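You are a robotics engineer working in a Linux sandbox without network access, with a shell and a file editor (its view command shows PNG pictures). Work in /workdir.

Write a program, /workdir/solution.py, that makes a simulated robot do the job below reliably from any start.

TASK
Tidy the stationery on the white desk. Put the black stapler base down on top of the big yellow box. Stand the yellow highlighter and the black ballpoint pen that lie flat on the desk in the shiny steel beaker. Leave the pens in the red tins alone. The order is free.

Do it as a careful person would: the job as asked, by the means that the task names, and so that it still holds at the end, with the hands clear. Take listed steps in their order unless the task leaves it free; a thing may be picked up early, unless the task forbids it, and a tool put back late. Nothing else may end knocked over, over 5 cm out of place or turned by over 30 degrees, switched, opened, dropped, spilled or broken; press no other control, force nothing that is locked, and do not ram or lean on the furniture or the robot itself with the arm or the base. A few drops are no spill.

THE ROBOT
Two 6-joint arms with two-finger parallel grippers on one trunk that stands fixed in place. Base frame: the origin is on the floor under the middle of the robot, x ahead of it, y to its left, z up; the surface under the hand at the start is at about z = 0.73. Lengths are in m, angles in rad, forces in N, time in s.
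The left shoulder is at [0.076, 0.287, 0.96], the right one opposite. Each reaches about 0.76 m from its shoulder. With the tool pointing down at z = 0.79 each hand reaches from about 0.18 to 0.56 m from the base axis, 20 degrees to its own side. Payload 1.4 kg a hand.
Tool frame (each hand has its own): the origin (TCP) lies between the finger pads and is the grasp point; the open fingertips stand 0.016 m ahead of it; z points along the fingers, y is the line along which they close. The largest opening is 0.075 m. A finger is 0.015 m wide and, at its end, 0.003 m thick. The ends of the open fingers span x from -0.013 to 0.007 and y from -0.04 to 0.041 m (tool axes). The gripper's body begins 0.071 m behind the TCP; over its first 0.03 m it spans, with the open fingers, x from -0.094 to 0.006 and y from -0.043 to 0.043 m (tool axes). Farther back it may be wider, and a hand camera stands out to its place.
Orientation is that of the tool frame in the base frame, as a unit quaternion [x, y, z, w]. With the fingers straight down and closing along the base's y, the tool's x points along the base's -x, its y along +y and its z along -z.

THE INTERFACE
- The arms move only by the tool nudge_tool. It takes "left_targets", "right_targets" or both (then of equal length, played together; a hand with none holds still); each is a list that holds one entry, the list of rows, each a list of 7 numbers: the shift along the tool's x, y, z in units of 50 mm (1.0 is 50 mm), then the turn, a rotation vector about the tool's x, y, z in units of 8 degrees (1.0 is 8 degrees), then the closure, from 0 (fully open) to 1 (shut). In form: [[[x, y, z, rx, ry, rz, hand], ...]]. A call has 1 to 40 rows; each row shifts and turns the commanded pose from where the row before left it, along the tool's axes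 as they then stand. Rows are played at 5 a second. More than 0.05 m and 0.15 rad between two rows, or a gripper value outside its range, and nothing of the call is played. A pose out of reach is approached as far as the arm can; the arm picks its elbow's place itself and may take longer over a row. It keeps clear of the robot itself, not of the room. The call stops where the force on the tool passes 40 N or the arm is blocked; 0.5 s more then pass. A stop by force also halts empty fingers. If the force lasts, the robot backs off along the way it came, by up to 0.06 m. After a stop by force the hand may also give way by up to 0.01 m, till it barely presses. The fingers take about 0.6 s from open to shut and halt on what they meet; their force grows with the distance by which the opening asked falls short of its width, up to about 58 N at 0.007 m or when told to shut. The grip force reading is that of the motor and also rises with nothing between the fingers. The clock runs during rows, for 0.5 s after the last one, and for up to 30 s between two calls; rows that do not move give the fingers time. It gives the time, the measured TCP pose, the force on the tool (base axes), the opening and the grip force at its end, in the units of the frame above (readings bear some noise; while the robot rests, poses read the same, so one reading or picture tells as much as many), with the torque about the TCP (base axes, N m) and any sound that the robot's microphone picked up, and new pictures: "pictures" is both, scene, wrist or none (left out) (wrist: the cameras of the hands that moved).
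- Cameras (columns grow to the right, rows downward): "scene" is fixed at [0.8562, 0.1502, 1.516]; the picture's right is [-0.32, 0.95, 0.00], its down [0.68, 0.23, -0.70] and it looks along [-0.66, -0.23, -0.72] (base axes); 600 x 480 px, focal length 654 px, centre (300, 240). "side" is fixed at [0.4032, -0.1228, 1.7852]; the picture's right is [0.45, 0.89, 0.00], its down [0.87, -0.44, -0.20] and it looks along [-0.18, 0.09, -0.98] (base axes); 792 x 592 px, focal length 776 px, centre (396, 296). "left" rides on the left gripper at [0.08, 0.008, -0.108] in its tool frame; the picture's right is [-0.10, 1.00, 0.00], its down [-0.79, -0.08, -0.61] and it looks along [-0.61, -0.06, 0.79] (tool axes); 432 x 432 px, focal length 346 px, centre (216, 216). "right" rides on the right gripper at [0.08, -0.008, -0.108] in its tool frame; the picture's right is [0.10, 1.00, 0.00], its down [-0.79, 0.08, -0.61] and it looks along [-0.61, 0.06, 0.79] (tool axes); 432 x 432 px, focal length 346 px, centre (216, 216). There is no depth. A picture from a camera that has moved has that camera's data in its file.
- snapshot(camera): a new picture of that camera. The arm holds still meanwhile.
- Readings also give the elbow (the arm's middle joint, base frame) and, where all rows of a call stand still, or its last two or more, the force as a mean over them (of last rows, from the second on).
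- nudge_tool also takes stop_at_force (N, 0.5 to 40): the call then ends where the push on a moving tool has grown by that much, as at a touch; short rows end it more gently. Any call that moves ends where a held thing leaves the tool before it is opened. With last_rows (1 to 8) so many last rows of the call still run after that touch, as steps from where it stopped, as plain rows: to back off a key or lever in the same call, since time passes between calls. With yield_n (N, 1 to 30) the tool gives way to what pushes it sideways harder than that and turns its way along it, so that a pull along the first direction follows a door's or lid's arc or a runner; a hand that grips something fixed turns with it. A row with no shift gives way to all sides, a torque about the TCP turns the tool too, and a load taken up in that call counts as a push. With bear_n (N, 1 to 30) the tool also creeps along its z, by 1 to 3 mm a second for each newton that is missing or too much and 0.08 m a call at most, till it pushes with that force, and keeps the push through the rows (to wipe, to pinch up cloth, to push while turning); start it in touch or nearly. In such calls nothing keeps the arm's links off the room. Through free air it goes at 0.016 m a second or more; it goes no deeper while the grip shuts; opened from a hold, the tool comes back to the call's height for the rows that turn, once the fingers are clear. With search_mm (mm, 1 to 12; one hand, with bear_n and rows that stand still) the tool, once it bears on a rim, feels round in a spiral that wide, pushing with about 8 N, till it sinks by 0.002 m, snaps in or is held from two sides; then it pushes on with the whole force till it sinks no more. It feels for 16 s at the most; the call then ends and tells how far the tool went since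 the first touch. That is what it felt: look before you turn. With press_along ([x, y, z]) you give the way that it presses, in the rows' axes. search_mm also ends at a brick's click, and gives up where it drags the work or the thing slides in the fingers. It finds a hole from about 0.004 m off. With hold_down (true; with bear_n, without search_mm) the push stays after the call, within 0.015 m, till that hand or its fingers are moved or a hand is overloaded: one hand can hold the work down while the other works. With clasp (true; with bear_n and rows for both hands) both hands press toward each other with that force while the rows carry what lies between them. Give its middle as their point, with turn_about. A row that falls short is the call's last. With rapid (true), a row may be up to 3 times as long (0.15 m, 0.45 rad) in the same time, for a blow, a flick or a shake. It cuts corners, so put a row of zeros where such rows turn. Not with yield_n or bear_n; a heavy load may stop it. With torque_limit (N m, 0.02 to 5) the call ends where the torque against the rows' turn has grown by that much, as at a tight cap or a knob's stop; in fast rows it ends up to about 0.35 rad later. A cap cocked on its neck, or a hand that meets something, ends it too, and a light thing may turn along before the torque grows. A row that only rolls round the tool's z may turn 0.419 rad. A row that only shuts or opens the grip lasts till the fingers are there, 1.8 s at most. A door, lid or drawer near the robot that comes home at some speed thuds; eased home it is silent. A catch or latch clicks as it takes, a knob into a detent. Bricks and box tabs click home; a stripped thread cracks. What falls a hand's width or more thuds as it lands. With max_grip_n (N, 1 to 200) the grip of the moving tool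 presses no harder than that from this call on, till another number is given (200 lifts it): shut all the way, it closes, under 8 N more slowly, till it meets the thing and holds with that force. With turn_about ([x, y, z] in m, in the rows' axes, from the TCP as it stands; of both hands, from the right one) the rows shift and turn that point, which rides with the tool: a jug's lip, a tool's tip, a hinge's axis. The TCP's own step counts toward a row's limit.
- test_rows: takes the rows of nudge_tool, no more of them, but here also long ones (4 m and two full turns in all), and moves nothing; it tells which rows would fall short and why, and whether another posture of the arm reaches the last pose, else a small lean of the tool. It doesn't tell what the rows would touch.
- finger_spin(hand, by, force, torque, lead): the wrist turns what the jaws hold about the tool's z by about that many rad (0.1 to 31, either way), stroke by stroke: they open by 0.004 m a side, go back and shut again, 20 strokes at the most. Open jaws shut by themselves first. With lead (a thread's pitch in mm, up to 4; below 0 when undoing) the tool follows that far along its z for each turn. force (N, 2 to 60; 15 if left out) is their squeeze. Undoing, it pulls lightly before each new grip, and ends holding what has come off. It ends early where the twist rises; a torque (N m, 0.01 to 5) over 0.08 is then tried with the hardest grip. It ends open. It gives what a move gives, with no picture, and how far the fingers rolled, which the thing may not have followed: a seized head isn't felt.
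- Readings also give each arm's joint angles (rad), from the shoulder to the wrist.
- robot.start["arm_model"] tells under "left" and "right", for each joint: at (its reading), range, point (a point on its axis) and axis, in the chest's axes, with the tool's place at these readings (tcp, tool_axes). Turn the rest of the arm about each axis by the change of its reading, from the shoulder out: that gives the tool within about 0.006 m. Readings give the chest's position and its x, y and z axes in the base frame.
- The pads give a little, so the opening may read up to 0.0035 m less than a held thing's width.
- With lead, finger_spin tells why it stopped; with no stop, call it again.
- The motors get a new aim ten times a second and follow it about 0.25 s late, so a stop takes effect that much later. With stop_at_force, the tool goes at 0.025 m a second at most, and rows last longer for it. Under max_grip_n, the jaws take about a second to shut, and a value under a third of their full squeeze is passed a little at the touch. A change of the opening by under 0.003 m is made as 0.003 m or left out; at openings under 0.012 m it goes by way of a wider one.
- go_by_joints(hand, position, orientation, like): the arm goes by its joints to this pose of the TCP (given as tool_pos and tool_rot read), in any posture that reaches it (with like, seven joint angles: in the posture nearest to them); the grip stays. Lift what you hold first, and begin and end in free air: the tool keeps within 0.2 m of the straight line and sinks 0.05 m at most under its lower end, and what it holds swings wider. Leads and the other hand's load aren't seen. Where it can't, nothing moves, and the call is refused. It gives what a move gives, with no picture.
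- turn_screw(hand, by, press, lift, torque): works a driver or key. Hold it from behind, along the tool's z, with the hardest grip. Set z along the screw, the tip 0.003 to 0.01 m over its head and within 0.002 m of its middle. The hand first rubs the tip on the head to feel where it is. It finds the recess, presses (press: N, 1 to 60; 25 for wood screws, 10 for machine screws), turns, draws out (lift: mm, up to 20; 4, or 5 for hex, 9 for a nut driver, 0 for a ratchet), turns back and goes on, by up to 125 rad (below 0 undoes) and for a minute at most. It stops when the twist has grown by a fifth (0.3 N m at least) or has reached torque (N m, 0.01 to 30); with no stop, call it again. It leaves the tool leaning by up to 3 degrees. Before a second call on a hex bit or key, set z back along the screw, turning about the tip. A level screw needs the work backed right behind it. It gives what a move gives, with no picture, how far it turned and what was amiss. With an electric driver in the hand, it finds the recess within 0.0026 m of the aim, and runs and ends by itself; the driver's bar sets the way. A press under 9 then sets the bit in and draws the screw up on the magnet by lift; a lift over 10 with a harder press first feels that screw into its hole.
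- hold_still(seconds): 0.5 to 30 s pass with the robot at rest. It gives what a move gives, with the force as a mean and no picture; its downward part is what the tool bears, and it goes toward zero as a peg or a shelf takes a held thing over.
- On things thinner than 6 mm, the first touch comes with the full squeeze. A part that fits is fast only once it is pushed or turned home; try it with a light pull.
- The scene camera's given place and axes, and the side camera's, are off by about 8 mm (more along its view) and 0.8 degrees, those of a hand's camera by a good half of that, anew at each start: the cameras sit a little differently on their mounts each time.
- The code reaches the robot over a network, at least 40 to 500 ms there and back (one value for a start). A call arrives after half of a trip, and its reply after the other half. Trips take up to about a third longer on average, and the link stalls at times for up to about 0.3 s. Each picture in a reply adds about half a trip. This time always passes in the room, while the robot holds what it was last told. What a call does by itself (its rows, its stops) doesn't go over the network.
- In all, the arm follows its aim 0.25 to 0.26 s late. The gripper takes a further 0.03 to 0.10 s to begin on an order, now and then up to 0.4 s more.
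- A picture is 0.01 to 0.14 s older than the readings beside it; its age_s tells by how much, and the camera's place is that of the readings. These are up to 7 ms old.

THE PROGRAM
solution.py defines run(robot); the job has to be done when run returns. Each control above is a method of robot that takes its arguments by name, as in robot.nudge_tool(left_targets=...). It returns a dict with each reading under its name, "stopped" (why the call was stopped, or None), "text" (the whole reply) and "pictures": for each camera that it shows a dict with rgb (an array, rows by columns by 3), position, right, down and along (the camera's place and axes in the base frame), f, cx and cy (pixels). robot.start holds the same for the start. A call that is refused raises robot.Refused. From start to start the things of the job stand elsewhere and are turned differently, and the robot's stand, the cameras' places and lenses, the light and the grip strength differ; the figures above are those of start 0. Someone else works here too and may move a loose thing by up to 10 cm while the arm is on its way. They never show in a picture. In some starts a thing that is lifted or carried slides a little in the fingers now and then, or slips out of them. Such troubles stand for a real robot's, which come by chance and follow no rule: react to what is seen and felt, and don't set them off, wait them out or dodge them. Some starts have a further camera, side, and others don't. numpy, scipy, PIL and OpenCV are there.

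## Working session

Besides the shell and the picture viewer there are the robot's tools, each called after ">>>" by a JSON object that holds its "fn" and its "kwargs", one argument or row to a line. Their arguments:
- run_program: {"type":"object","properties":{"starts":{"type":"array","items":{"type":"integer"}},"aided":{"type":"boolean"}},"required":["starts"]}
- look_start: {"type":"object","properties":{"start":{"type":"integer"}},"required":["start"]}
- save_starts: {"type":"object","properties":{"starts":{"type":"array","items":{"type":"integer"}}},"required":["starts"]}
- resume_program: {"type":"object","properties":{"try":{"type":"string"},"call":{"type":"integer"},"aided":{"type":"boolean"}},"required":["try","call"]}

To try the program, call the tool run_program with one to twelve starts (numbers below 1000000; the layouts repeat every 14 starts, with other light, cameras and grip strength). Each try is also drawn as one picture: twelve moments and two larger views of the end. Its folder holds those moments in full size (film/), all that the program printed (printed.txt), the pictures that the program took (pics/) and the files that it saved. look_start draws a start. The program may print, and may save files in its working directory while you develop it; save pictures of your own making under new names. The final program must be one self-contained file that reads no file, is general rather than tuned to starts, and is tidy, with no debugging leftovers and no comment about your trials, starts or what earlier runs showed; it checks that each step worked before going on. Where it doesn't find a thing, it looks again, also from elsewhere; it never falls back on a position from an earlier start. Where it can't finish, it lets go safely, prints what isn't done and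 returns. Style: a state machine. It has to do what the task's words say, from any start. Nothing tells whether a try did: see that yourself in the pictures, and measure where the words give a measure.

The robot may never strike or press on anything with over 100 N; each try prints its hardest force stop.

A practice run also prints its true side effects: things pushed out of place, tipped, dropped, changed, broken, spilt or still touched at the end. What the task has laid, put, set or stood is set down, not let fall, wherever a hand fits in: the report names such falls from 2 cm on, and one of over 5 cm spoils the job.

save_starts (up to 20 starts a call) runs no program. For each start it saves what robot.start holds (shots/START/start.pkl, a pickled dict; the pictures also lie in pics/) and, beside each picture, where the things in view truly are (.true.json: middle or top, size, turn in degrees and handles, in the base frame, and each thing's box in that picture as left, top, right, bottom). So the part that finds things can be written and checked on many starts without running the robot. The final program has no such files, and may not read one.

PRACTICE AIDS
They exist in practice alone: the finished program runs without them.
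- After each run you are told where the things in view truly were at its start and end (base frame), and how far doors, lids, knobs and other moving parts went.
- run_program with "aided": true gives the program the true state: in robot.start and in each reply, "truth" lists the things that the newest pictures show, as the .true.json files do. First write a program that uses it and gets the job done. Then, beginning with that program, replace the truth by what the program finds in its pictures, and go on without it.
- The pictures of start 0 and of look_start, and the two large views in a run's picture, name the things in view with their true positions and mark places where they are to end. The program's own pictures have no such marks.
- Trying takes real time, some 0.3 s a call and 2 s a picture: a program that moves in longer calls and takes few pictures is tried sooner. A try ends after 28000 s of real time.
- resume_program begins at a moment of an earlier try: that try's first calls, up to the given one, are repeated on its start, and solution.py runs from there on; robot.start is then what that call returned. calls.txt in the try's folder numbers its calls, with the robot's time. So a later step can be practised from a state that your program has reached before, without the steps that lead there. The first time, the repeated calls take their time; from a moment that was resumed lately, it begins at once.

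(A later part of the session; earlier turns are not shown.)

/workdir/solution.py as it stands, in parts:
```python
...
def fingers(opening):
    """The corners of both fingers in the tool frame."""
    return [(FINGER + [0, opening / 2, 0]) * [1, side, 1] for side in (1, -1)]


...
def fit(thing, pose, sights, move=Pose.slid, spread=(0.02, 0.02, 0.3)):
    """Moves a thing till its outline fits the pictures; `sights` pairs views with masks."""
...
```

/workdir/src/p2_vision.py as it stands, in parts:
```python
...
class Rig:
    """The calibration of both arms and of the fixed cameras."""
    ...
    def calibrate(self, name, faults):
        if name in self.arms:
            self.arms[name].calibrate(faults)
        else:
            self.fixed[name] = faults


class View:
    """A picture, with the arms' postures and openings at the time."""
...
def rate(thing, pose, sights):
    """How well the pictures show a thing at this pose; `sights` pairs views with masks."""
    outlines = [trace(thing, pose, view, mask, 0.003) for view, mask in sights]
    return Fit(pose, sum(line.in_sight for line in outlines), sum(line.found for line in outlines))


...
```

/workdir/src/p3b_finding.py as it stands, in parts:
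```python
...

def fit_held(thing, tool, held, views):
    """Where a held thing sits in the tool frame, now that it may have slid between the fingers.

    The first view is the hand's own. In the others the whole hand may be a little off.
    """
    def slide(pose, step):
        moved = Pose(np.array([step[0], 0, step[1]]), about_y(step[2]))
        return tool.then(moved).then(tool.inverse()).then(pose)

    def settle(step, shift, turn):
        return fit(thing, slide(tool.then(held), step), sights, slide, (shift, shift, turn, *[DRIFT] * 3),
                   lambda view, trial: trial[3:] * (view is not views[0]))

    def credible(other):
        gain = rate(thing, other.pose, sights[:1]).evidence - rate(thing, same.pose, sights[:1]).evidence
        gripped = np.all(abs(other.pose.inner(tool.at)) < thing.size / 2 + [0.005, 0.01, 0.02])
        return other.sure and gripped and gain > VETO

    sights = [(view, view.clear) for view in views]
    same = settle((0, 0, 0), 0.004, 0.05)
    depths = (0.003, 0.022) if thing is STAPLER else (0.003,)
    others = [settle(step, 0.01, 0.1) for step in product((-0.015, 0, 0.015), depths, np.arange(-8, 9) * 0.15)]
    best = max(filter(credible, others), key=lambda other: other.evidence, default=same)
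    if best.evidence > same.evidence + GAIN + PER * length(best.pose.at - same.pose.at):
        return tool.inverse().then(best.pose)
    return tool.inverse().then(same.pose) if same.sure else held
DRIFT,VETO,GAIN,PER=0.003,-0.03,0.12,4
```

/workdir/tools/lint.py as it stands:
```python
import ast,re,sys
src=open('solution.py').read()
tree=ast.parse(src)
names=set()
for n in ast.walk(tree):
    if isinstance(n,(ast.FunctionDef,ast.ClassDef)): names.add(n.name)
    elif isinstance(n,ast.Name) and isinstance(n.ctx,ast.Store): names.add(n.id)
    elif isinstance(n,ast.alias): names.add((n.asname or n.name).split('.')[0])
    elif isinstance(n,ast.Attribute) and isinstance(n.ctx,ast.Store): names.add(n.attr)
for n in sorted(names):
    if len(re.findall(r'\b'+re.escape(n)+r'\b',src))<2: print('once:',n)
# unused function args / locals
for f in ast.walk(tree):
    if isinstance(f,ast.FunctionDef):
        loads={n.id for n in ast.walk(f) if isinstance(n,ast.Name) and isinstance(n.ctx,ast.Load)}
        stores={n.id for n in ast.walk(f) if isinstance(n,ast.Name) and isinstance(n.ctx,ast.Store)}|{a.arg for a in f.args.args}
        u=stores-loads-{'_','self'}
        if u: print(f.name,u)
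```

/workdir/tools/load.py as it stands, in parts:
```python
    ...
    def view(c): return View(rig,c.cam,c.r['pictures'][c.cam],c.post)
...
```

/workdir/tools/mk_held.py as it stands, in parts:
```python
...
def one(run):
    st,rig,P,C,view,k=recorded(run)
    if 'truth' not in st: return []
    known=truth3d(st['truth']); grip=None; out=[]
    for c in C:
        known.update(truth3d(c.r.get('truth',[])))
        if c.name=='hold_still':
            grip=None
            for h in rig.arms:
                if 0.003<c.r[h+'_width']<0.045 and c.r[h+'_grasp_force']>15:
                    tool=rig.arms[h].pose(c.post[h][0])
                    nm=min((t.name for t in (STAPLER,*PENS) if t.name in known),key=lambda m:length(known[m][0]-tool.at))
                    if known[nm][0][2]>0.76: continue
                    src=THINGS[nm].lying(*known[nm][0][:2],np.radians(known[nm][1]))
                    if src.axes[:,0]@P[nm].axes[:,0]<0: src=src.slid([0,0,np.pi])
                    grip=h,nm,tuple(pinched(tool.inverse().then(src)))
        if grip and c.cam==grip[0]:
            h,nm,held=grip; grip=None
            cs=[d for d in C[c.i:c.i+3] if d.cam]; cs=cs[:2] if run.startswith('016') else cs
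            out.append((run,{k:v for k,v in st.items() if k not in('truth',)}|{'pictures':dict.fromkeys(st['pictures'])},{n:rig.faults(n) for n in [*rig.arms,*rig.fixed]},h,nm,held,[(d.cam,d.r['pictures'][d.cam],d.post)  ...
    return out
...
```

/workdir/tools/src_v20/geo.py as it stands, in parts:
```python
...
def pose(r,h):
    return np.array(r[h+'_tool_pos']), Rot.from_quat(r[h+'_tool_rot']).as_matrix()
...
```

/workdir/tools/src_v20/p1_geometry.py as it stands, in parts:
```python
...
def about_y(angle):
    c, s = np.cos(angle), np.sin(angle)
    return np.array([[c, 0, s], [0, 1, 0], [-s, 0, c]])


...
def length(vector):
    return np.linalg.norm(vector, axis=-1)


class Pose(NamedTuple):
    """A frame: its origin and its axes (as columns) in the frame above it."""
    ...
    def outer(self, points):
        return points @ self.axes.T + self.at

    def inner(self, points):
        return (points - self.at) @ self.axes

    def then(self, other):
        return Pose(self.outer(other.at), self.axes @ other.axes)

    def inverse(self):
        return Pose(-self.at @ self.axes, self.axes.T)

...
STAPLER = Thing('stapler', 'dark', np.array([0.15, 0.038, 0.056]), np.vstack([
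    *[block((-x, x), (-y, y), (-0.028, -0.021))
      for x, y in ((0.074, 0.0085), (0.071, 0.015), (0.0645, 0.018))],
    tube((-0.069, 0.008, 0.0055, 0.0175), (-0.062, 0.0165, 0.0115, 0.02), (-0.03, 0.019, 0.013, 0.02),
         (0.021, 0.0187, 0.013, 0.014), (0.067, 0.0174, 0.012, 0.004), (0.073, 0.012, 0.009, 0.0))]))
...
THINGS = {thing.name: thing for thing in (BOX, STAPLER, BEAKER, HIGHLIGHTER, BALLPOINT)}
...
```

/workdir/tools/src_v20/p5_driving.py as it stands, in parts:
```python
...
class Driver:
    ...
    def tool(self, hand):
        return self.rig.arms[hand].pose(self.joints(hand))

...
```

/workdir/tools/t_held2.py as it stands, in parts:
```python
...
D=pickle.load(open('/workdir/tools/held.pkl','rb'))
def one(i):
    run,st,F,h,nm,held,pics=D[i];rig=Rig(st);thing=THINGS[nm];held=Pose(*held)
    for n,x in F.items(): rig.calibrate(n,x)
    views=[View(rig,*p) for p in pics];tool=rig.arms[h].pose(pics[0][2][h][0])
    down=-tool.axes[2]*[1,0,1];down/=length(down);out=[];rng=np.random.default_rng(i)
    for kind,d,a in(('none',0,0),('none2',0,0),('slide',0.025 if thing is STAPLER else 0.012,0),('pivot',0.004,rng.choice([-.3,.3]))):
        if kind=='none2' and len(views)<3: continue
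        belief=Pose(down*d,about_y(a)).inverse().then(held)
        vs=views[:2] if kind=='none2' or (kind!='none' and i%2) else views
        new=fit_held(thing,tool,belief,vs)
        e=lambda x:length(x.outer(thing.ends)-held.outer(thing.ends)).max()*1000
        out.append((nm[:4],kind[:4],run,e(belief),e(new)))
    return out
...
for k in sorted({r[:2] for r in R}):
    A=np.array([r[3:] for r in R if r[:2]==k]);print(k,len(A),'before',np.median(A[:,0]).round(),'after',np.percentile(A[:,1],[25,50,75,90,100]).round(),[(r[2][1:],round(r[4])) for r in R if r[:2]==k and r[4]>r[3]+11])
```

```bash
cd /workdir && cat > /tmp/g.py <<'EOF'
src=open('/workdir/tools/t_held2.py').read().split('def one')[0]
exec(src)
def one(i):
    run,st,F,h,nm,held,pics=D[i];rig=Rig(st);thing=THINGS[nm];held=Pose(*held)
    if thing is STAPLER: return
    for n,x in F.items(): rig.calibrate(n,x)
    views=[View(rig,*p) for p in pics];tool=rig.arms[h].pose(pics[0][2][h][0])
    down=-tool.axes[2]*[1,0,1];down/=length(down);rng=np.random.default_rng(i)
    belief=Pose(down*0.004,about_y(rng.choice([-.3,.3]))).inverse().then(held)
    vs=views[:2] if i%2 else views
    new=fit_held(thing,tool,belief,vs)
    e=lambda x:length(x.outer(thing.ends)-held.outer(thing.ends)).max()*1000
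    if e(new)>18:
        f=lambda x:' '.join('%.2f/%.2f'%(r.found,r.in_sight) for v in vs for r in [rate(thing,tool.then(x),[(v,v.clear)])])
        return f'{i} {run[1:]} {nm[:4]} x{held.at[0]:+.2f} err {e(new):.0f} true {f(held)} | belief {f(belief)}'
for r in Pool(2).map(one,range(len(D)),2):
    if r: print(r)
EOF
python /tmp/g.py src
```

```text
0 09_start0 high x+0.03 err 23 true 0.28/0.35 0.24/0.38 0.00/0.00 | belief 0.32/0.39 0.00/0.39 0.00/0.00
6 09_start10 high x+0.04 err 29 true 0.31/0.36 0.00/0.00 0.00/0.00 | belief 0.22/0.38 0.00/0.00 0.00/0.00
10 09_start11 ball x+0.05 err 36 true 0.15/0.22 0.00/0.00 0.00/0.00 | belief 0.26/0.28 0.00/0.00 0.00/0.00
12 09_start13 high x+0.03 err 28 true 0.15/0.46 0.43/0.47 0.00/0.00 | belief 0.18/0.60 0.00/0.42 0.00/0.00
13 09_start13 ball x-0.05 err 37 true 0.03/0.15 0.00/0.00 | belief 0.18/0.18 0.00/0.00
15 09_start2 high x+0.03 err 18 true 0.19/0.35 0.07/0.44 | belief 0.22/0.43 0.18/0.47
18 10_start14 high x+0.03 err 26 true 0.19/0.40 0.04/0.19 0.00/0.00 | belief 0.11/0.47 0.06/0.36 0.00/0.00
27 10_start18 high x+0.02 err 25 true 0.17/0.50 0.49/0.49 | belief 0.11/0.46 0.01/0.49
34 10_start20 ball x-0.05 err 37 true 0.15/0.15 0.00/0.00 0.00/0.00 | belief 0.17/0.15 0.00/0.00 0.00/0.00
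36 10_start21 high x-0.04 err 31 true 0.07/0.24 0.28/0.49 0.00/0.00 | belief 0.00/0.24 0.00/0.49 0.00/0.00
37 10_start21 ball x+0.05 err 35 true 0.35/0.36 0.00/0.00 | belief 0.31/0.38 0.00/0.19
38 10_start21 ball x+0.04 err 35 true 0.12/0.28 0.00/0.00 0.00/0.00 | belief 0.22/0.28 0.00/0.00 0.00/0.00
42 10_start22 ball x+0.05 err 34 true 0.19/0.22 0.00/0.00 0.00/0.00 | belief 0.21/0.22 0.00/0.00 0.00/0.00
48 10_start25 ball x+0.04 err 25 true 0.26/0.26 0.25/0.25 0.00/0.00 | belief 0.18/0.24 0.00/0.07 0.00/0.00
53 10_start27 high x+0.03 err 28 true 0.08/0.44 0.35/0.43 | belief 0.11/0.61 0.00/0.44
54 10_start27 ball x-0.05 err 37 true 0.01/0.14 0.08/0.54 0.00/0.00 | belief 0.01/0.14 0.31/0.60 0.00/0.00
57 16_start28 ball x-0.05 err 38 true 0.03/0.11 0.00/0.00 | belief 0.19/0.19 0.00/0.00
60 16_start29 ball x-0.04 err 36 true 0.10/0.17 0.00/0.00 | belief 0.07/0.18 0.00/0.00
68 16_start32 high x+0.02 err 25 true 0.11/0.58 0.42/0.42 | belief 0.08/0.46 0.00/0.36
69 16_start32 ball x-0.04 err 36 true 0.18/0.18 0.53/0.57 | belief 0.07/0.15 0.17/0.58
72 16_start33 ball x+0.05 err 20 true 0.22/0.22 0.18/0.26 | belief 0.25/0.25 0.00/0.15
74 16_start34 high x+0.02 err 19 true 0.32/0.39 0.00/0.00 | belief 0.19/0.40 0.00/0.00
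75 16_start34 ball x-0.04 err 38 true 0.03/0.06 0.18/0.54 | belief 0.04/0.14 0.00/0.47
87 23_start14 high x+0.03 err 26 true 0.15/0.40 0.00/0.22 | belief 0.22/0.47 0.06/0.38
90 23_start27 high x+0.04 err 28 true 0.17/0.39 0.00/0.44 0.00/0.00 | belief 0.24/0.49 0.01/0.46 0.00/0.12
```

```bash
cd /workdir && sed -i "s/for d in cs\]))/for d in cs],truth3d(cs[0].r.get('truth',[])+cs[1].r.get('truth',[])+C[c.i-1].r.get('truth',[])).get(nm,[None])[0]))/" tools/mk_held.py && python tools/mk_held.py 009_ 010_ 016_ 020_ 023_ && python - <<'EOF'
s=open('/workdir/tools/t_held2.py').read()
s=s.replace("held,pics=D[i]","held,pics,true=D[i]")
s=s.replace("out.append((nm[:4],kind[:4],run,e(belief),e(new)))","t=lambda x:length(tool.then(x).outer(np.array([0,0,-0.012*(thing is STAPLER)]))-true)*1000\n        out.append((nm[:4],kind[:4],run,e(belief),e(new),t(belief),t(new)))")
s=s.replace("np.percentile(A[:,1],[25,50,75,90,100]).round(),","np.percentile(A[:,1],[25,50,75,90,100]).round(),'vs truth',A[:,2].mean().round(1),A[:,3].mean().round(1),A[:,3].max().round(),")
s=s.replace("round(r[4])) for","round(r[4]),round(r[5]),round(r[6])) for")
open('/workdir/tools/t_held2.py','w').write(s)
EOF
for v in "DRIFT=1e-6" "DRIFT=0.0015" "DRIFT=0.003"; do echo $v; python tools/t_held2.py src "$v"; done
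```

```text
93
DRIFT=1e-6
('ball', 'none') 59 before 0.0 after [0. 3. 4. 6. 9.] vs truth 3.8 3.7 8.0 []
('ball', 'pivo') 33 before 35.0 after [ 4.  8. 35. 37. 38.] vs truth 15.7 8.8 21.0 []
('ball', 'slid') 33 before 12.0 after [ 5.  8. 12. 12. 70.] vs truth 13.1 10.3 37.0 [('23_start27', 70, 12, 37)]
('high', 'none') 53 before 0.0 after [ 0.  4.  5.  9. 22.] vs truth 5.2 5.3 19.0 [('10_start17', 22, 10, 14), ('10_start17', 22, 10, 14)]
('high', 'pivo') 30 before 27.0 after [ 6. 13. 26. 28. 31.] vs truth 11.2 7.5 14.0 []
('high', 'slid') 30 before 12.0 after [ 5.  7. 12. 13. 18.] vs truth 13.2 8.5 24.0 []
('stap', 'none') 53 before 0.0 after [ 0.  3.  6.  7. 10.] vs truth 3.8 3.9 9.0 []
('stap', 'pivo') 30 before 27.0 after [ 6. 14. 23. 27. 33.] vs truth 5.4 4.6 9.0 []
('stap', 'slid') 30 before 25.0 after [ 5. 11. 17. 25. 44.] vs truth 23.6 8.5 24.0 [('09_start11', 44, 23, 18)]
DRIFT=0.0015
('ball', 'none') 59 before 0.0 after [ 1.  3.  4.  6. 10.] vs truth 3.8 3.9 8.0 []
('ball', 'pivo') 33 before 35.0 after [ 4.  9. 34. 37. 38.] vs truth 15.7 8.1 21.0 []
('ball', 'slid') 33 before 12.0 after [ 5.  9. 12. 12. 18.] vs truth 13.1 9.1 20.0 []
('high', 'none') 53 before 0.0 after [ 3.  5.  6.  9. 25.] vs truth 5.2 4.9 12.0 [('23_start100', 16, 3, 12), ('23_start100', 16, 3, 12), ('23_start14', 25, 19, 10), ('23_start14', 25, 19, 10), ('23_start27', 12, 8, 5)]
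('high', 'pivo') 30 before 27.0 after [ 7. 12. 25. 28. 31.] vs truth 11.2 7.5 14.0 []
('high', 'slid') 30 before 12.0 after [ 7.  8. 12. 13. 26.] vs truth 13.2 8.9 16.0 [('23_start14', 26, 24, 7)]
('stap', 'none') 53 before 0.0 after [ 3.  4.  6.  7. 13.] vs truth 3.8 4.1 9.0 [('10_start21', 13, 7, 8), ('10_start21', 13, 7, 8)]
('stap', 'pivo') 30 before 27.0 after [ 5. 12. 23. 27. 33.] vs truth 5.4 5.3 12.0 []
('stap', 'slid') 30 before 25.0 after [ 5.  7. 16. 25. 44.] vs truth 23.6 8.5 28.0 [('09_start11', 44, 23, 18)]
DRIFT=0.003
('ball', 'none') 59 before 0.0 after [ 1.  4.  6.  8. 10.] vs truth 3.8 4.8 10.0 []
('ball', 'pivo') 33 before 35.0 after [ 6. 10. 35. 37. 38.] vs truth 15.7 10.0 21.0 []
('ball', 'slid') 33 before 12.0 after [ 7. 10. 12. 13. 18.] vs truth 13.1 10.2 19.0 []
('high', 'none') 53 before 0.0 after [ 2.  5.  6. 10. 24.] vs truth 5.2 5.5 12.0 [('23_start100', 15, 3, 10), ('23_start100', 15, 3, 10), ('23_start14', 24, 19, 12), ('23_start14', 24, 19, 12), ('23_start27', 12, 8, 4)]
('high', 'pivo') 30 before 27.0 after [ 9. 12. 25. 28. 31.] vs truth 11.2 8.5 22.0 []
('high', 'slid') 30 before 12.0 after [ 7. 10. 12. 13. 27.] vs truth 13.2 10.0 16.0 [('23_start14', 27, 24, 12)]
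('stap', 'none') 53 before 0.0 after [ 3.  4.  6.  7. 13.] vs truth 3.8 4.2 9.0 [('10_start21', 13, 7, 8), ('10_start21', 13, 7, 8)]
('stap', 'pivo') 30 before 27.0 after [ 7. 15. 23. 27. 33.] vs truth 5.4 5.1 9.0 []
('stap', 'slid') 30 before 25.0 after [ 6.  8. 23. 26. 41.] vs truth 23.6 9.7 24.0 [('09_start11', 41, 23, 17)]
```

```bash
cd /workdir && sed -n '/choose highlighter/,/choose ball/p' runs/023_start14/dev.txt | sed -n '9,30p'; python - <<'EOF'
import pickle,numpy as np
for run in ('023_start14','010_start17'):
  st,log=pickle.load(open(f'/workdir/runs/{run}/rec.pkl','rb'))
  print(run)
  for k,(n,kw,r) in enumerate(log):
    T={x['name']:x for x in r.get('truth',[])}
    if n!='snapshot' and 0.005<r['right_width']<0.025:
        b=T.get('steel beaker');p=T.get('highlighter')
        print(k+1,n[:5],r['right_tool_pos'],r['right_width'],b and b['centre'][:2],p and (p['centre'],p['yaw'],p['tilt'],p['foot_top_z']))
EOF
```

```text
  locate highlighter [ 0.358 -0.32   0.738] up 1.00 1.92 0.86
take 49
carry 52
  fit_held [0.034 0.    0.011] -> [0.034 0.    0.011] turn 0.00
  locate beaker [ 0.43  -0.053  0.785] up 1.00 0.81 0.91
lower 56
  sink [-1. -2. -4.] -4
  sink [1. 1. 2.] 2
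  sink [0. 1. 2.] 2
  sink [1. 0. 0.] 0
  sink [ 1.  1. -1.] -1
  sink [-0. -0.  0.] 0
  locate beaker [ 0.433 -0.058  0.785] up 1.00 1.33 0.53
release 65
inspect 71
  locate yellow box [0.358 0.229 0.755] up 1.00 2.56 0.98
  locate stapler [0.264 0.058 0.758] up 1.00 2.94 0.87
  locate beaker [ 0.434 -0.059  0.785] up 1.00 2.74 0.80
  locate highlighter None
  find_standing highlighter [ 0.434 -0.071  0.791]
  locate ballpoint pen [0.431 0.089 0.735] up 1.00 2.00 0.97
choose 73
023_start14
50 nudge [0.3686, -0.3584, 0.7474] 0.0153 [0.433, -0.055] ([0.36, -0.322, 0.739], -72.0, 1, [0.73, 0.748])
51 hold_ [0.3686, -0.3583, 0.7474] 0.0153 [0.433, -0.055] ([0.36, -0.322, 0.739], -72.0, 1, [0.73, 0.748])
52 nudge [0.3626, -0.3555, 0.7784] 0.0153 [0.433, -0.055] ([0.354, -0.319, 0.77], -72.0, 1, [0.76, 0.78])
53 nudge [0.4278, -0.053, 0.9746] 0.0153 [0.433, -0.055] ([0.447, -0.067, 0.93], 166.0, 93, [0.872, 0.988])
57 nudge [0.4262, -0.0559, 0.9652] 0.0153 [0.433, -0.055] ([0.445, -0.071, 0.921], 142.0, 93, [0.863, 0.979])
58 nudge [0.4288, -0.0534, 0.9618] 0.0153 [0.433, -0.055] ([0.448, -0.068, 0.917], 155.0, 94, [0.859, 0.975])
59 nudge [0.4278, -0.0533, 0.9295] 0.0153 [0.433, -0.055] ([0.447, -0.069, 0.885], 150.0, 94, [0.827, 0.943])
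60 nudge [0.4281, -0.0526, 0.9048] 0.0153 [0.434, -0.057] ([0.448, -0.068, 0.861], 153.0, 94, [0.803, 0.919])
61 nudge [0.4281, -0.051, 0.8821] 0.0153 [0.436, -0.059] ([0.448, -0.067, 0.838], 147.0, 94, [0.78, 0.896])
62 nudge [0.427, -0.0516, 0.86] 0.0153 [0.437, -0.06] ([0.447, -0.068, 0.816], 147.0, 94, [0.758, 0.874])
010_start17
50 nudge [0.4516, -0.1912, 0.7485] 0.0154 [0.496, -0.048] ([0.428, -0.221, 0.74], 44.0, 7, [0.73, 0.75])
51 hold_ [0.4516, -0.1912, 0.7485] 0.0154 [0.496, -0.048] ([0.428, -0.221, 0.74], 44.0, 7, [0.73, 0.75])
52 nudge [0.4449, -0.1927, 0.7751] 0.0154 [0.496, -0.048] ([0.421, -0.222, 0.767], 44.0, 8, [0.755, 0.778])
53 nudge [0.4904, -0.0373, 0.9643] 0.0154 [0.496, -0.048] ([0.494, -0.041, 0.925], 93.0, 73, [0.867, 0.982])
57 nudge [0.4867, -0.0406, 0.9498] 0.0154 [0.496, -0.048] ([0.49, -0.041, 0.909], 91.0, 79, [0.851, 0.968])
58 nudge [0.4875, -0.0412, 0.9496] 0.0154 [0.496, -0.048] ([0.491, -0.041, 0.909], 93.0, 79, [0.851, 0.968])
59 nudge [0.4879, -0.0413, 0.9259] 0.0154 [0.496, -0.048] ([0.492, -0.041, 0.886], 100.0, 79, [0.828, 0.945])
60 nudge [0.4876, -0.0413, 0.8964] 0.0154 [0.496, -0.048] ([0.491, -0.042, 0.857], 94.0, 79, [0.799, 0.915])
61 nudge [0.4874, -0.0418, 0.8717] 0.0154 [0.496, -0.048] ([0.491, -0.042, 0.832], 93.0, 79, [0.774, 0.891])
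62 nudge [0.4873, -0.0416, 0.85] 0.0154 [0.496, -0.048] ([0.491, -0.042, 0.811], 94.0, 79, [0.752, 0.869])
```

```bash
cd /workdir && cat > /tmp/h.py <<'EOF'
exec(open('/workdir/tools/load.py').read())
D=pickle.load(open('/workdir/tools/held.pkl','rb'))
for run,st,F,h,nm,held,pics,true in D:
    rig=Rig(st);thing=THINGS[nm];held=Pose(*held)
    for n,x in F.items(): rig.calibrate(n,x)
    tool=rig.arms[h].pose(pics[0][2][h][0])
    e=(tool.inner(true)-held.outer(np.array([0,0,-0.012*(thing is STAPLER)])))*1000
    if length(e)>6.5: print(run,nm[:4],h,e.round(),'held',(held.at*1000).round(),'zeros',np.degrees(F[h][:6]).round(1),'joints',pics[0][2][h][0].round(2))
EOF
python /tmp/h.py
```

```text
009_start0 stap left [ 6. -3. -1.] held [-5. -0.  2.] zeros [ 0.3 -0.1 -0.1 -1.7 -0.4 -0.3] joints [0.21 0.46 1.85 0.88 1.57 0.18]
009_start11 stap left [-3.  5. -3.] held [-10.  -0.   2.] zeros [0.2 0.1 0.1 1.5 1.8 2.2] joints [-0.02  0.24  2.15  0.8   1.43 -0.5 ]
009_start2 high right [-2. -1.  6.] held [28.  0. 18.] zeros [0.3 0.1 0.4 1.5 1.8 0.3] joints [0.66 0.6  1.3  0.96 2.63 1.29]
010_start17 high right [-7.  5. -6.] held [41. -0. 14.] zeros [-0.2  0.1  0.5  0.8 -1.1 -4.7] joints [ 0.29  0.56  1.46  0.53  0.53 -0.85]
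010_start21 stap left [-0. -2. -7.] held [-24.   0.   2.] zeros [ 0.   0.  -0.7 -2.7  1.4  0.3] joints [-0.07  0.24  2.17  0.81  1.56  0.14]
010_start23 ball left [-4. -5.  3.] held [-45.   0.  17.] zeros [-0.   0.   0.8  3.8  0.2  0.6] joints [ 1.24  1.23  0.48  1.14  2.81 -1.8 ]
010_start26 ball left [-5.  5. -2.] held [50.  0. 22.] zeros [ 0.3  0.3  0.1  0.   0.8 -3.1] joints [ 0.78  0.23  1.92 -0.14  1.79  0.16]
023_start1 ball left [-6.  3.  1.] held [-43.  -0.  26.] zeros [ 0.2 -0.2  0.  -3.4  0.8  0.4] joints [0.43 1.08 0.69 1.09 0.48 1.92]
023_start14 high right [-1. -3. 18.] held [31.  0. 11.] zeros [0.2 0.1 0.2 1.8 0.1 1.4] joints [0.92 0.41 1.68 0.64 2.81 1.16]
023_start27 high right [-5. -2.  6.] held [35.  0. 19.] zeros [0.4 0.1 0.4 1.8 0.7 0.8] joints [0.82 0.39 1.62 0.67 2.62 1.09]
```

```bash
cd /workdir && cat > /tmp/e7.py <<'EOF'
s=open('src/p3b_finding.py').read()
i=s.index('def fit_held')
open('src/p3b_finding.py','w').write(s[:i]+'''def fit_held(thing, tool, held, views):
    """Where a held thing sits in the tool frame, now that it may have slid between the fingers.

    The first view is the hand's own and has to agree; in the others the whole hand may be a little off.
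    """
    def slide(pose, step):
        moved = Pose(np.array([step[0], 0, step[1]]), about_y(step[2]))
        return tool.then(moved).then(tool.inverse()).then(pose)

    def settle(start, shift, turn):
        return fit(thing, slide(tool.then(held), start), sights, slide, [shift, shift, turn] + [0.0015] * 3,
                   lambda view, step: step[3:] * (view is not views[0]))

    def credible(other):
        new, old = (rate(thing, result.pose, sights[:1]).evidence for result in (other, same))
        gripped = np.all(abs(other.pose.inner(tool.at)) < thing.size / 2 + [0.005, 0.01, 0.02])
        return other.sure and gripped and new > old - 0.03

    sights = [(view, view.clear) for view in views]
    same = settle((0, 0, 0), 0.004, 0.05)
    depths = (0.003, 0.022) if thing is STAPLER else (0.003,)
    starts = product((-0.015, 0, 0.015), depths, np.linspace(-1.2, 1.2, 17))
    best = max(filter(credible, (settle(start, 0.01, 0.1) for start in starts)),
               key=lambda result: result.evidence, default=same)
    if best.evidence > same.evidence + 0.12 + 4 * length(best.pose.at - same.pose.at):
        return tool.inverse().then(best.pose)
    return tool.inverse().then(same.pose) if same.sure else held
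''')
EOF
python /tmp/e7.py; ./build.sh; python - <<'EOF'
s=open('/tmp/c.py').read().split("def slide")[0]
exec(s)
EOF
python tools/t_held2.py src | cut -c1-110; python tools/lint.py; awk 'length>110 {print FNR": "length}' solution.py
```

```text
1635 solution.py
tool [0.473 0.256 0.842]
[0.472 0.256 0.84 ] 2.5813463728956707 0.8084411657445221
[0.479 0.251 0.821] 1.122604609369027 0.7916589671033102
('ball', 'none') 59 before 0.0 after [ 1.  3.  4.  6. 10.] vs truth 3.8 3.9 8.0 []
('ball', 'pivo') 33 before 35.0 after [ 4.  9. 34. 37. 38.] vs truth 15.7 8.1 21.0 []
('ball', 'slid') 33 before 12.0 after [ 5.  9. 12. 12. 18.] vs truth 13.1 9.1 20.0 []
('high', 'none') 53 before 0.0 after [ 3.  5.  6.  9. 25.] vs truth 5.2 4.9 12.0 [('23_start100', 16, 3, 12), 
('high', 'pivo') 30 before 27.0 after [ 7. 12. 25. 28. 31.] vs truth 11.2 7.5 14.0 []
('high', 'slid') 30 before 12.0 after [ 7.  8. 12. 13. 26.] vs truth 13.2 8.9 16.0 [('23_start14', 26, 24, 7)]
('stap', 'none') 53 before 0.0 after [ 3.  4.  6.  7. 13.] vs truth 3.8 4.1 9.0 [('10_start21', 13, 7, 8), ('1
('stap', 'pivo') 30 before 27.0 after [ 5. 12. 23. 27. 33.] vs truth 5.4 5.3 12.0 []
('stap', 'slid') 30 before 25.0 after [ 5.  7. 16. 25. 44.] vs truth 23.6 8.5 28.0 [('09_start11', 44, 23, 18)
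once: run
```

```bash
cd /workdir; ls; wc -l solution.py; python tools/lint.py; tail -30 solution.py
```

```text
__pycache__
build.sh
pics
runs
shots
solution.py
src
start0
tools
view
1635 solution.py
once: run

    def give_up(self):
        """Leaves the hand empty and raised, as far as that can still be done."""
        if self.held:
            self.plan = self.plan._replace(berth=self.source)
            with suppress(Trouble):
                self.lay_down()
        if self.stop:
            with suppress(Trouble):
                self.let_go()
                self.draw_back()
        return self.finish

    def finish(self):
        for thing in ORDER:
            if not self.desk.done(thing):
                where = 'on' if thing is STAPLER else 'in'
                print(f'Not done: the {thing.name} is not seen {where} the {goal_of(thing).name}.')


def run(robot):
    job = Job(robot)
    state = job.survey
    while state:
        try:
            state = state()
        except Trouble as trouble:
            print(f'Trouble: {trouble}.')
            job.troubles += 1
            state = job.recover if job.troubles < MOST_TROUBLES else job.give_up
```

>>> {"fn": "run_program", "kwargs": {
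  "starts": [107,108,109,110,111,112]
}}

```text
start 107: the program ran to its end; ended at 262 s after 155 calls; force stops 0; side effects: none; picture: runs/024_start107/film.png
truly, at the start (base frame, m): stapler middle [0.433, 0.023, 0.746], turned -94.0 degrees; photo paper box middle [0.351, 0.195, 0.755], turned 176.0 degrees; highlighter middle [0.407, -0.29, 0.739], turned 44.0 degrees; steel beaker middle [0.427, -0.158, 0.785], turned -28.0 degrees; ballpoint pen middle [0.562, 0.228, 0.735], turned 20.0 degrees; stapler arm middle [0.433, 0.022, 0.771], turned to -0.0 degrees (shut 0.0, open 9.0); keyboard right key middle [0.592, -0.126, 0.743], slid to -0.0 (shut 0.0, open 0.003); keyboard left key middle [0.591, -0.088, 0.743], slid to -0.0 (shut 0.0, open 0.003); keyboard down key middle [0.613, -0.126, 0.743], slid to -0.0 (shut 0.0, open 0.003); computer mouse middle [0.59, -0.29, 0.749], turned -10.0 degrees; keyboard ctrl key middle [0.584, 0.128, 0.743], slid to -0.0 (shut 0.0, open 0.003); keyboard up key middle [0.612, -0.087, 0.743], slid to -0.0 (shut 0.0, open 0.003); keyboard space key middle [0.588, -0.006, 0.743], slid to -0.0 (shut 0.0, open 0.003); keyboard dot key middle [0.611, -0.054, 0.743], slid to -0.0 (shut 0.0, open 0.003); keyboard m key middle [0.61, -0.03, 0.743], slid to -0.0 (shut 0.0, open 0.003); keyboard fn key middle [0.585, 0.099, 0.743], slid to -0.0 (shut 0.0, open 0.003)
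truly, at the end (base frame, m): stapler middle [0.349, 0.195, 0.796], turned -3.0 degrees; photo paper box middle [0.351, 0.195, 0.755], turned 176.0 degrees; highlighter middle [0.434, -0.172, 0.792], turned -84.0 degrees; steel beaker middle [0.427, -0.158, 0.785], turned -28.0 degrees; ballpoint pen middle [0.418, -0.172, 0.801], turned 100.0 degrees; document folder middle [0.45, -0.548, 0.747], turned -88.0 degrees; document folder middle [0.45, -0.548, 0.74], turned -90.0 degrees; document folder middle [0.45, -0.548, 0.733], turned -91.0 degrees; stapler arm middle [0.35, 0.195, 0.821], turned to -0.0 degrees (shut 0.0, open 9.0); sticky note pad middle [0.55, -0.55, 0.755], turned -65.0 degrees; notebook middle [0.39, 0.788, 0.736], turned -90.0 degrees
truly, parts that move: stapler arm turns from 0 (shut) to 9 (open) degrees: -0 at the start, -0 to 0.2 on the way, -0 at the end; keyboard right key slides from 0 (shut) to 3 (open) mm: -0 at the start, -0 to -0 on the way, -0 at the end; keyboard left key slides from 0 (shut) to 3 (open) mm: -0 at the start, -0 to -0 on the way, -0 at the end; keyboard down key slides from 0 (shut) to 3 (open) mm: -0 at the start, -0 to -0 on the way, -0 at the end; keyboard ctrl key slides from 0 (shut) to 3 (open) mm: -0 at the start, -0 to -0 on the way, -0 at the end; keyboard up key slides from 0 (shut) to 3 (open) mm: -0 at the start, -0 to -0 on the way, -0 at the end; keyboard space key slides from 0 (shut) to 3 (open) mm: -0 at the start, -0 to -0 on the way, -0 at the end; keyboard dot key slides from 0 (shut) to 3 (open) mm: -0 at the start, -0 to -0 on the way, -0 at the end

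start 108: the program ran to its end; ended at 241 s after 155 calls; force stops 0; side effects: none; picture: runs/024_start108/film.png
truly, at the start (base frame, m): stapler middle [0.361, 0.018, 0.746], turned 27.0 degrees; photo paper box middle [0.358, 0.238, 0.755], turned 78.0 degrees; highlighter middle [0.469, -0.218, 0.739], turned 20.0 degrees; steel beaker middle [0.374, -0.109, 0.785], turned -133.0 degrees; ballpoint pen middle [0.572, 0.257, 0.735], turned -118.0 degrees; computer mouse middle [0.59, -0.29, 0.749], turned -10.0 degrees; document folder middle [0.45, -0.548, 0.747], turned -88.0 degrees; document folder middle [0.45, -0.548, 0.74], turned -89.0 degrees; document folder middle [0.45, -0.548, 0.733], turned -91.0 degrees; keyboard right key middle [0.592, -0.126, 0.743], slid to -0.0 (shut 0.0, open 0.003); keyboard down key middle [0.613, -0.125, 0.743], slid to -0.0 (shut 0.0, open 0.003); stapler arm middle [0.362, 0.019, 0.771], turned to -0.0 degrees (shut 0.0, open 9.0); sticky note pad middle [0.55, -0.55, 0.755], turned -65.0 degrees; keyboard left key middle [0.591, -0.088, 0.743], slid to -0.0 (shut 0.0, open 0.003); keyboard up key middle [0.612, -0.087, 0.743], slid to -0.0 (shut 0.0, open 0.003); enter key middle [0.645, -0.124, 0.743], slid to -0.0 (shut 0.0, open 0.003)
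truly, at the end (base frame, m): stapler middle [0.359, 0.236, 0.796], turned 79.0 degrees; photo paper box middle [0.358, 0.238, 0.755], turned 78.0 degrees; highlighter middle [0.381, -0.117, 0.791], turned 158.0 degrees; steel beaker middle [0.374, -0.109, 0.785], turned -133.0 degrees; ballpoint pen middle [0.357, -0.111, 0.804], turned 132.0 degrees; stapler arm middle [0.359, 0.238, 0.821], turned to -0.0 degrees (shut 0.0, open 9.0); document folder middle [0.45, -0.548, 0.747], turned -88.0 degrees; document folder middle [0.45, -0.548, 0.74], turned -89.0 degrees; document folder middle [0.45, -0.548, 0.733], turned -91.0 degrees; thick envelope middle [0.4, 0.765, 0.744], turned -93.0 degrees; sticky note pad middle [0.55, -0.55, 0.755], turned -65.0 degrees; notebook middle [0.39, 0.788, 0.736], turned -90.0 degrees
truly, parts that move: keyboard right key slides from 0 (shut) to 3 (open) mm: -0 at the start, -0 to -0 on the way, -0 at the end; keyboard down key slides from 0 (shut) to 3 (open) mm: -0 at the start, -0 to -0 on the way, -0 at the end; stapler arm turns from 0 (shut) to 9 (open) degrees: -0 at the start, -0 to -0 on the way, -0 at the end; keyboard left key slides from 0 (shut) to 3 (open) mm: -0 at the start, -0 to -0 on the way, -0 at the end; keyboard up key slides from 0 (shut) to 3 (open) mm: -0 at the start, -0 to -0 on the way, -0 at the end; enter key slides from 0 (shut) to 3 (open) mm: -0 at the start, -0 to -0 on the way, -0 at the end; keyboard ctrl key slides from 0 (shut) to 3 (open) mm: -0 at the start, -0 to -0 on the way, -0 at the end; keyboard shift key slides from 0 (shut) to 3 (open) mm: -0 at the start, -0 to -0 on the way, -0 at the end

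start 109: the program ran to its end; ended at 242 s after 162 calls; force stops 0; side effects: none; picture: runs/024_start109/film.png
truly, at the start (base frame, m): stapler middle [0.325, -0.016, 0.746], turned -123.0 degrees; photo paper box middle [0.317, 0.296, 0.755], turned 155.0 degrees; highlighter middle [0.38, -0.21, 0.739], turned -173.0 degrees; steel beaker middle [0.442, -0.085, 0.785], turned 88.0 degrees; ballpoint pen middle [0.482, 0.227, 0.735], turned -98.0 degrees; computer mouse middle [0.54, -0.29, 0.749], turned -10.0 degrees; keyboard right key middle [0.542, -0.126, 0.743], slid to -0.0 (shut 0.0, open 0.003); keyboard down key middle [0.563, -0.125, 0.743], slid to -0.0 (shut 0.0, open 0.003); document folder middle [0.4, -0.548, 0.747], turned -88.0 degrees; document folder middle [0.4, -0.548, 0.74], turned -89.0 degrees; document folder middle [0.4, -0.548, 0.733], turned -91.0 degrees; keyboard left key middle [0.541, -0.088, 0.743], slid to -0.0 (shut 0.0, open 0.003); enter key middle [0.595, -0.124, 0.743], slid to -0.0 (shut 0.0, open 0.003); sticky note pad middle [0.5, -0.55, 0.755], turned -65.0 degrees; keyboard up key middle [0.562, -0.087, 0.743], slid to -0.0 (shut 0.0, open 0.003); stapler arm middle [0.324, -0.017, 0.771], turned to -0.0 degrees (shut 0.0, open 9.0)
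truly, at the end (base frame, m): stapler middle [0.317, 0.297, 0.796], turned -25.0 degrees; photo paper box middle [0.317, 0.296, 0.755], turned 155.0 degrees; highlighter middle [0.458, -0.13, 0.792], turned 106.0 degrees; steel beaker middle [0.464, -0.142, 0.785], turned 87.0 degrees; ballpoint pen middle [0.474, -0.159, 0.802], turned -96.0 degrees; stapler arm middle [0.318, 0.296, 0.821], turned to -0.0 degrees (shut 0.0, open 9.0); document folder middle [0.4, -0.548, 0.747], turned -88.0 degrees; document folder middle [0.4, -0.548, 0.74], turned -89.0 degrees; document folder middle [0.4, -0.548, 0.733], turned -91.0 degrees; sticky note pad middle [0.5, -0.55, 0.755], turned -65.0 degrees; thick envelope middle [0.35, 0.765, 0.744], turned -93.0 degrees; notebook middle [0.34, 0.788, 0.736], turned -90.0 degrees
truly, parts that move: keyboard right key slides from 0 (shut) to 3 (open) mm: -0 at the start, -0 to -0 on the way, -0 at the end; keyboard down key slides from 0 (shut) to 3 (open) mm: -0 at the start, -0 to -0 on the way, -0 at the end; keyboard left key slides from 0 (shut) to 3 (open) mm: -0 at the start, -0 to -0 on the way, -0 at the end; enter key slides from 0 (shut) to 3 (open) mm: -0 at the start, -0 to -0 on the way, -0 at the end; keyboard up key slides from 0 (shut) to 3 (open) mm: -0 at the start, -0 to -0 on the way, -0 at the end; stapler arm turns from 0 (shut) to 9 (open) degrees: -0 at the start, -0 to -0 on the way, -0 at the end; keyboard ctrl key slides from 0 (shut) to 3 (open) mm: -0 at the start, -0 to -0 on the way, -0 at the end; keyboard shift key slides from 0 (shut) to 3 (open) mm: -0 at the start, -0 to -0 on the way, -0 at the end
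Trouble: the highlighter is no longer there.

start 110: the program ran to its end; ended at 222 s after 155 calls; force stops 0; side effects: none; picture: runs/024_start110/film.png
truly, at the start (base frame, m): stapler middle [0.305, -0.008, 0.746], turned -2.0 degrees; photo paper box middle [0.351, 0.248, 0.755], turned 31.0 degrees; highlighter middle [0.422, -0.176, 0.739], turned -2.0 degrees; steel beaker middle [0.453, -0.032, 0.785], turned 178.0 degrees; ballpoint pen middle [0.523, 0.243, 0.735], turned -94.0 degrees; computer mouse middle [0.54, -0.29, 0.749], turned -10.0 degrees; keyboard right key middle [0.542, -0.126, 0.743], slid to -0.0 (shut 0.0, open 0.003); document folder middle [0.4, -0.548, 0.747], turned -88.0 degrees; keyboard down key middle [0.563, -0.125, 0.743], slid to -0.0 (shut 0.0, open 0.003); document folder middle [0.4, -0.548, 0.74], turned -89.0 degrees; document folder middle [0.4, -0.548, 0.733], turned -91.0 degrees; keyboard left key middle [0.541, -0.088, 0.743], slid to -0.0 (shut 0.0, open 0.003); sticky note pad middle [0.5, -0.55, 0.755], turned -65.0 degrees; lid middle [0.68, -0.385, 0.833], turned -90.0 degrees; enter key middle [0.595, -0.124, 0.743], slid to -0.0 (shut 0.0, open 0.003); keyboard up key middle [0.562, -0.087, 0.743], slid to -0.0 (shut 0.0, open 0.003)
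truly, at the end (base frame, m): stapler middle [0.351, 0.247, 0.796], turned 31.0 degrees; photo paper box middle [0.351, 0.248, 0.755], turned 31.0 degrees; highlighter middle [0.448, -0.035, 0.791], turned 159.0 degrees; steel beaker middle [0.453, -0.032, 0.785], turned 178.0 degrees; ballpoint pen middle [0.457, -0.053, 0.803], turned -114.0 degrees; document folder middle [0.4, -0.548, 0.747], turned -88.0 degrees; document folder middle [0.4, -0.548, 0.74], turned -89.0 degrees; document folder middle [0.4, -0.548, 0.733], turned -91.0 degrees; stapler arm middle [0.352, 0.248, 0.821], turned to -0.0 degrees (shut 0.0, open 9.0); sticky note pad middle [0.5, -0.55, 0.755], turned -65.0 degrees; thick envelope middle [0.35, 0.765, 0.744], turned -93.0 degrees; notebook middle [0.34, 0.788, 0.736], turned -90.0 degrees
truly, parts that move: keyboard right key slides from 0 (shut) to 3 (open) mm: -0 at the start, -0 to -0 on the way, -0 at the end; keyboard down key slides from 0 (shut) to 3 (open) mm: -0 at the start, -0 to -0 on the way, -0 at the end; keyboard left key slides from 0 (shut) to 3 (open) mm: -0 at the start, -0 to -0 on the way, -0 at the end; enter key slides from 0 (shut) to 3 (open) mm: -0 at the start, -0 to -0 on the way, -0 at the end; keyboard up key slides from 0 (shut) to 3 (open) mm: -0 at the start, -0 to -0 on the way, -0 at the end; keyboard ctrl key slides from 0 (shut) to 3 (open) mm: -0 at the start, -0 to -0 on the way, -0 at the end; keyboard shift key slides from 0 (shut) to 3 (open) mm: -0 at the start, -0 to -0 on the way, -0 at the end; keyboard fn key slides from 0 (shut) to 3 (open) mm: -0 at the start, -0 to -0 on the way, -0 at the end

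start 111: the program ran to its end; ended at 243 s after 181 calls; force stops 0; side effects: none; picture: runs/024_start111/film.png
truly, at the start (base frame, m): stapler middle [0.354, 0.05, 0.746], turned -16.0 degrees; photo paper box middle [0.433, 0.305, 0.755], turned -15.0 degrees; highlighter middle [0.39, -0.184, 0.739], turned -116.0 degrees; steel beaker middle [0.451, -0.066, 0.785], turned -78.0 degrees; ballpoint pen middle [0.62, 0.187, 0.735], turned 176.0 degrees; computer mouse middle [0.59, -0.29, 0.749], turned -10.0 degrees; document folder middle [0.45, -0.548, 0.747], turned -88.0 degrees; document folder middle [0.45, -0.548, 0.74], turned -89.0 degrees; stapler arm middle [0.355, 0.05, 0.771], turned to -0.0 degrees (shut 0.0, open 9.0); document folder middle [0.45, -0.548, 0.733], turned -91.0 degrees; keyboard right key middle [0.592, -0.126, 0.743], slid to -0.0 (shut 0.0, open 0.003); keyboard down key middle [0.613, -0.125, 0.743], slid to -0.0 (shut 0.0, open 0.003); sticky note pad middle [0.55, -0.55, 0.755], turned -65.0 degrees; keyboard left key middle [0.591, -0.088, 0.743], slid to -0.0 (shut 0.0, open 0.003); keyboard up key middle [0.612, -0.087, 0.743], slid to -0.0 (shut 0.0, open 0.003); enter key middle [0.645, -0.124, 0.743], slid to -0.0 (shut 0.0, open 0.003)
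truly, at the end (base frame, m): stapler middle [0.429, 0.303, 0.796], turned -15.0 degrees; photo paper box middle [0.433, 0.305, 0.755], turned -15.0 degrees; highlighter middle [0.447, -0.069, 0.791], turned 175.0 degrees; steel beaker middle [0.451, -0.066, 0.785], turned -78.0 degrees; ballpoint pen middle [0.458, -0.055, 0.804], turned -105.0 degrees; stapler arm middle [0.43, 0.303, 0.821], turned to -0.0 degrees (shut 0.0, open 9.0); document folder middle [0.45, -0.548, 0.747], turned -88.0 degrees; document folder middle [0.45, -0.548, 0.74], turned -89.0 degrees; document folder middle [0.45, -0.548, 0.733], turned -91.0 degrees; sticky note pad middle [0.55, -0.55, 0.755], turned -65.0 degrees
truly, parts that move: stapler arm turns from 0 (shut) to 9 (open) degrees: -0 at the start, -0 to -0 on the way, -0 at the end; keyboard right key slides from 0 (shut) to 3 (open) mm: -0 at the start, -0 to -0 on the way, -0 at the end; keyboard down key slides from 0 (shut) to 3 (open) mm: -0 at the start, -0 to -0 on the way, -0 at the end; keyboard left key slides from 0 (shut) to 3 (open) mm: -0 at the start, -0 to -0 on the way, -0 at the end; keyboard up key slides from 0 (shut) to 3 (open) mm: -0 at the start, -0 to -0 on the way, -0 at the end; enter key slides from 0 (shut) to 3 (open) mm: -0 at the start, -0 to -0 on the way, -0 at the end; keyboard ctrl key slides from 0 (shut) to 3 (open) mm: -0 at the start, -0 to -0 on the way, -0 at the end; keyboard shift key slides from 0 (shut) to 3 (open) mm: -0 at the start, -0 to -0 on the way, -0 at the end
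Trouble: the left hand was stopped: stopped in row 4 (left hand): the held thing left the tool; the commanded pose is now the measured one.

start 112: the program ran to its end; ended at 207 s after 144 calls; force stops 0; side effects: none; picture: runs/024_start112/film.png
truly, at the start (base frame, m): stapler middle [0.267, 0.055, 0.746], turned 68.0 degrees; photo paper box middle [0.361, 0.226, 0.755], turned -1.0 degrees; highlighter middle [0.36, -0.322, 0.739], turned -72.0 degrees; steel beaker middle [0.433, -0.055, 0.785], turned -66.0 degrees; ballpoint pen middle [0.434, 0.087, 0.735], turned 71.0 degrees; stapler arm middle [0.268, 0.056, 0.771], turned to -0.0 degrees (shut 0.0, open 9.0); keyboard left key middle [0.541, -0.088, 0.743], slid to -0.0 (shut 0.0, open 0.003); keyboard fn key middle [0.535, 0.099, 0.743], slid to -0.0 (shut 0.0, open 0.003); keyboard ctrl key middle [0.534, 0.128, 0.743], slid to -0.0 (shut 0.0, open 0.003); keyboard right key middle [0.542, -0.126, 0.743], slid to -0.0 (shut 0.0, open 0.003); keyboard alt key middle [0.536, 0.07, 0.743], slid to -0.0 (shut 0.0, open 0.003); keyboard space key middle [0.538, -0.006, 0.743], slid to -0.0 (shut 0.0, open 0.003); keyboard up key middle [0.562, -0.087, 0.743], slid to -0.0 (shut 0.0, open 0.003); keyboard shift key middle [0.555, 0.119, 0.743], slid to -0.0 (shut 0.0, open 0.003); keyboard down key middle [0.563, -0.126, 0.743], slid to -0.0 (shut 0.0, open 0.003); keyboard dot key middle [0.561, -0.054, 0.743], slid to -0.0 (shut 0.0, open 0.003)
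truly, at the end (base frame, m): stapler middle [0.362, 0.225, 0.796], turned 178.0 degrees; photo paper box middle [0.36, 0.226, 0.755], turned -1.0 degrees; highlighter middle [0.446, -0.057, 0.791], turned 93.0 degrees; steel beaker middle [0.433, -0.055, 0.785], turned -66.0 degrees; ballpoint pen middle [0.432, -0.038, 0.804], turned 8.0 degrees; document folder middle [0.4, -0.548, 0.747], turned -88.0 degrees; document folder middle [0.4, -0.548, 0.74], turned -90.0 degrees; document folder middle [0.4, -0.548, 0.733], turned -91.0 degrees; stapler arm middle [0.36, 0.225, 0.821], turned to -0.0 degrees (shut 0.0, open 9.0); sticky note pad middle [0.5, -0.55, 0.755], turned -65.0 degrees; thick envelope middle [0.35, 0.765, 0.744], turned -93.0 degrees; notebook middle [0.34, 0.788, 0.736], turned -90.0 degrees
truly, parts that move: stapler arm turns from 0 (shut) to 9 (open) degrees: -0 at the start, -0 to -0 on the way, -0 at the end; keyboard left key slides from 0 (shut) to 3 (open) mm: -0 at the start, -0 to -0 on the way, -0 at the end; keyboard fn key slides from 0 (shut) to 3 (open) mm: -0 at the start, -0 to -0 on the way, -0 at the end; keyboard ctrl key slides from 0 (shut) to 3 (open) mm: -0 at the start, -0 to -0 on the way, -0 at the end; keyboard right key slides from 0 (shut) to 3 (open) mm: -0 at the start, -0 to -0 on the way, -0 at the end; keyboard alt key slides from 0 (shut) to 3 (open) mm: -0 at the start, -0 to -0 on the way, -0 at the end; keyboard space key slides from 0 (shut) to 3 (open) mm: -0 at the start, -0 to -0 on the way, -0 at the end; keyboard up key slides from 0 (shut) to 3 (open) mm: -0 at the start, -0 to -0 on the way, -0 at the end
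```

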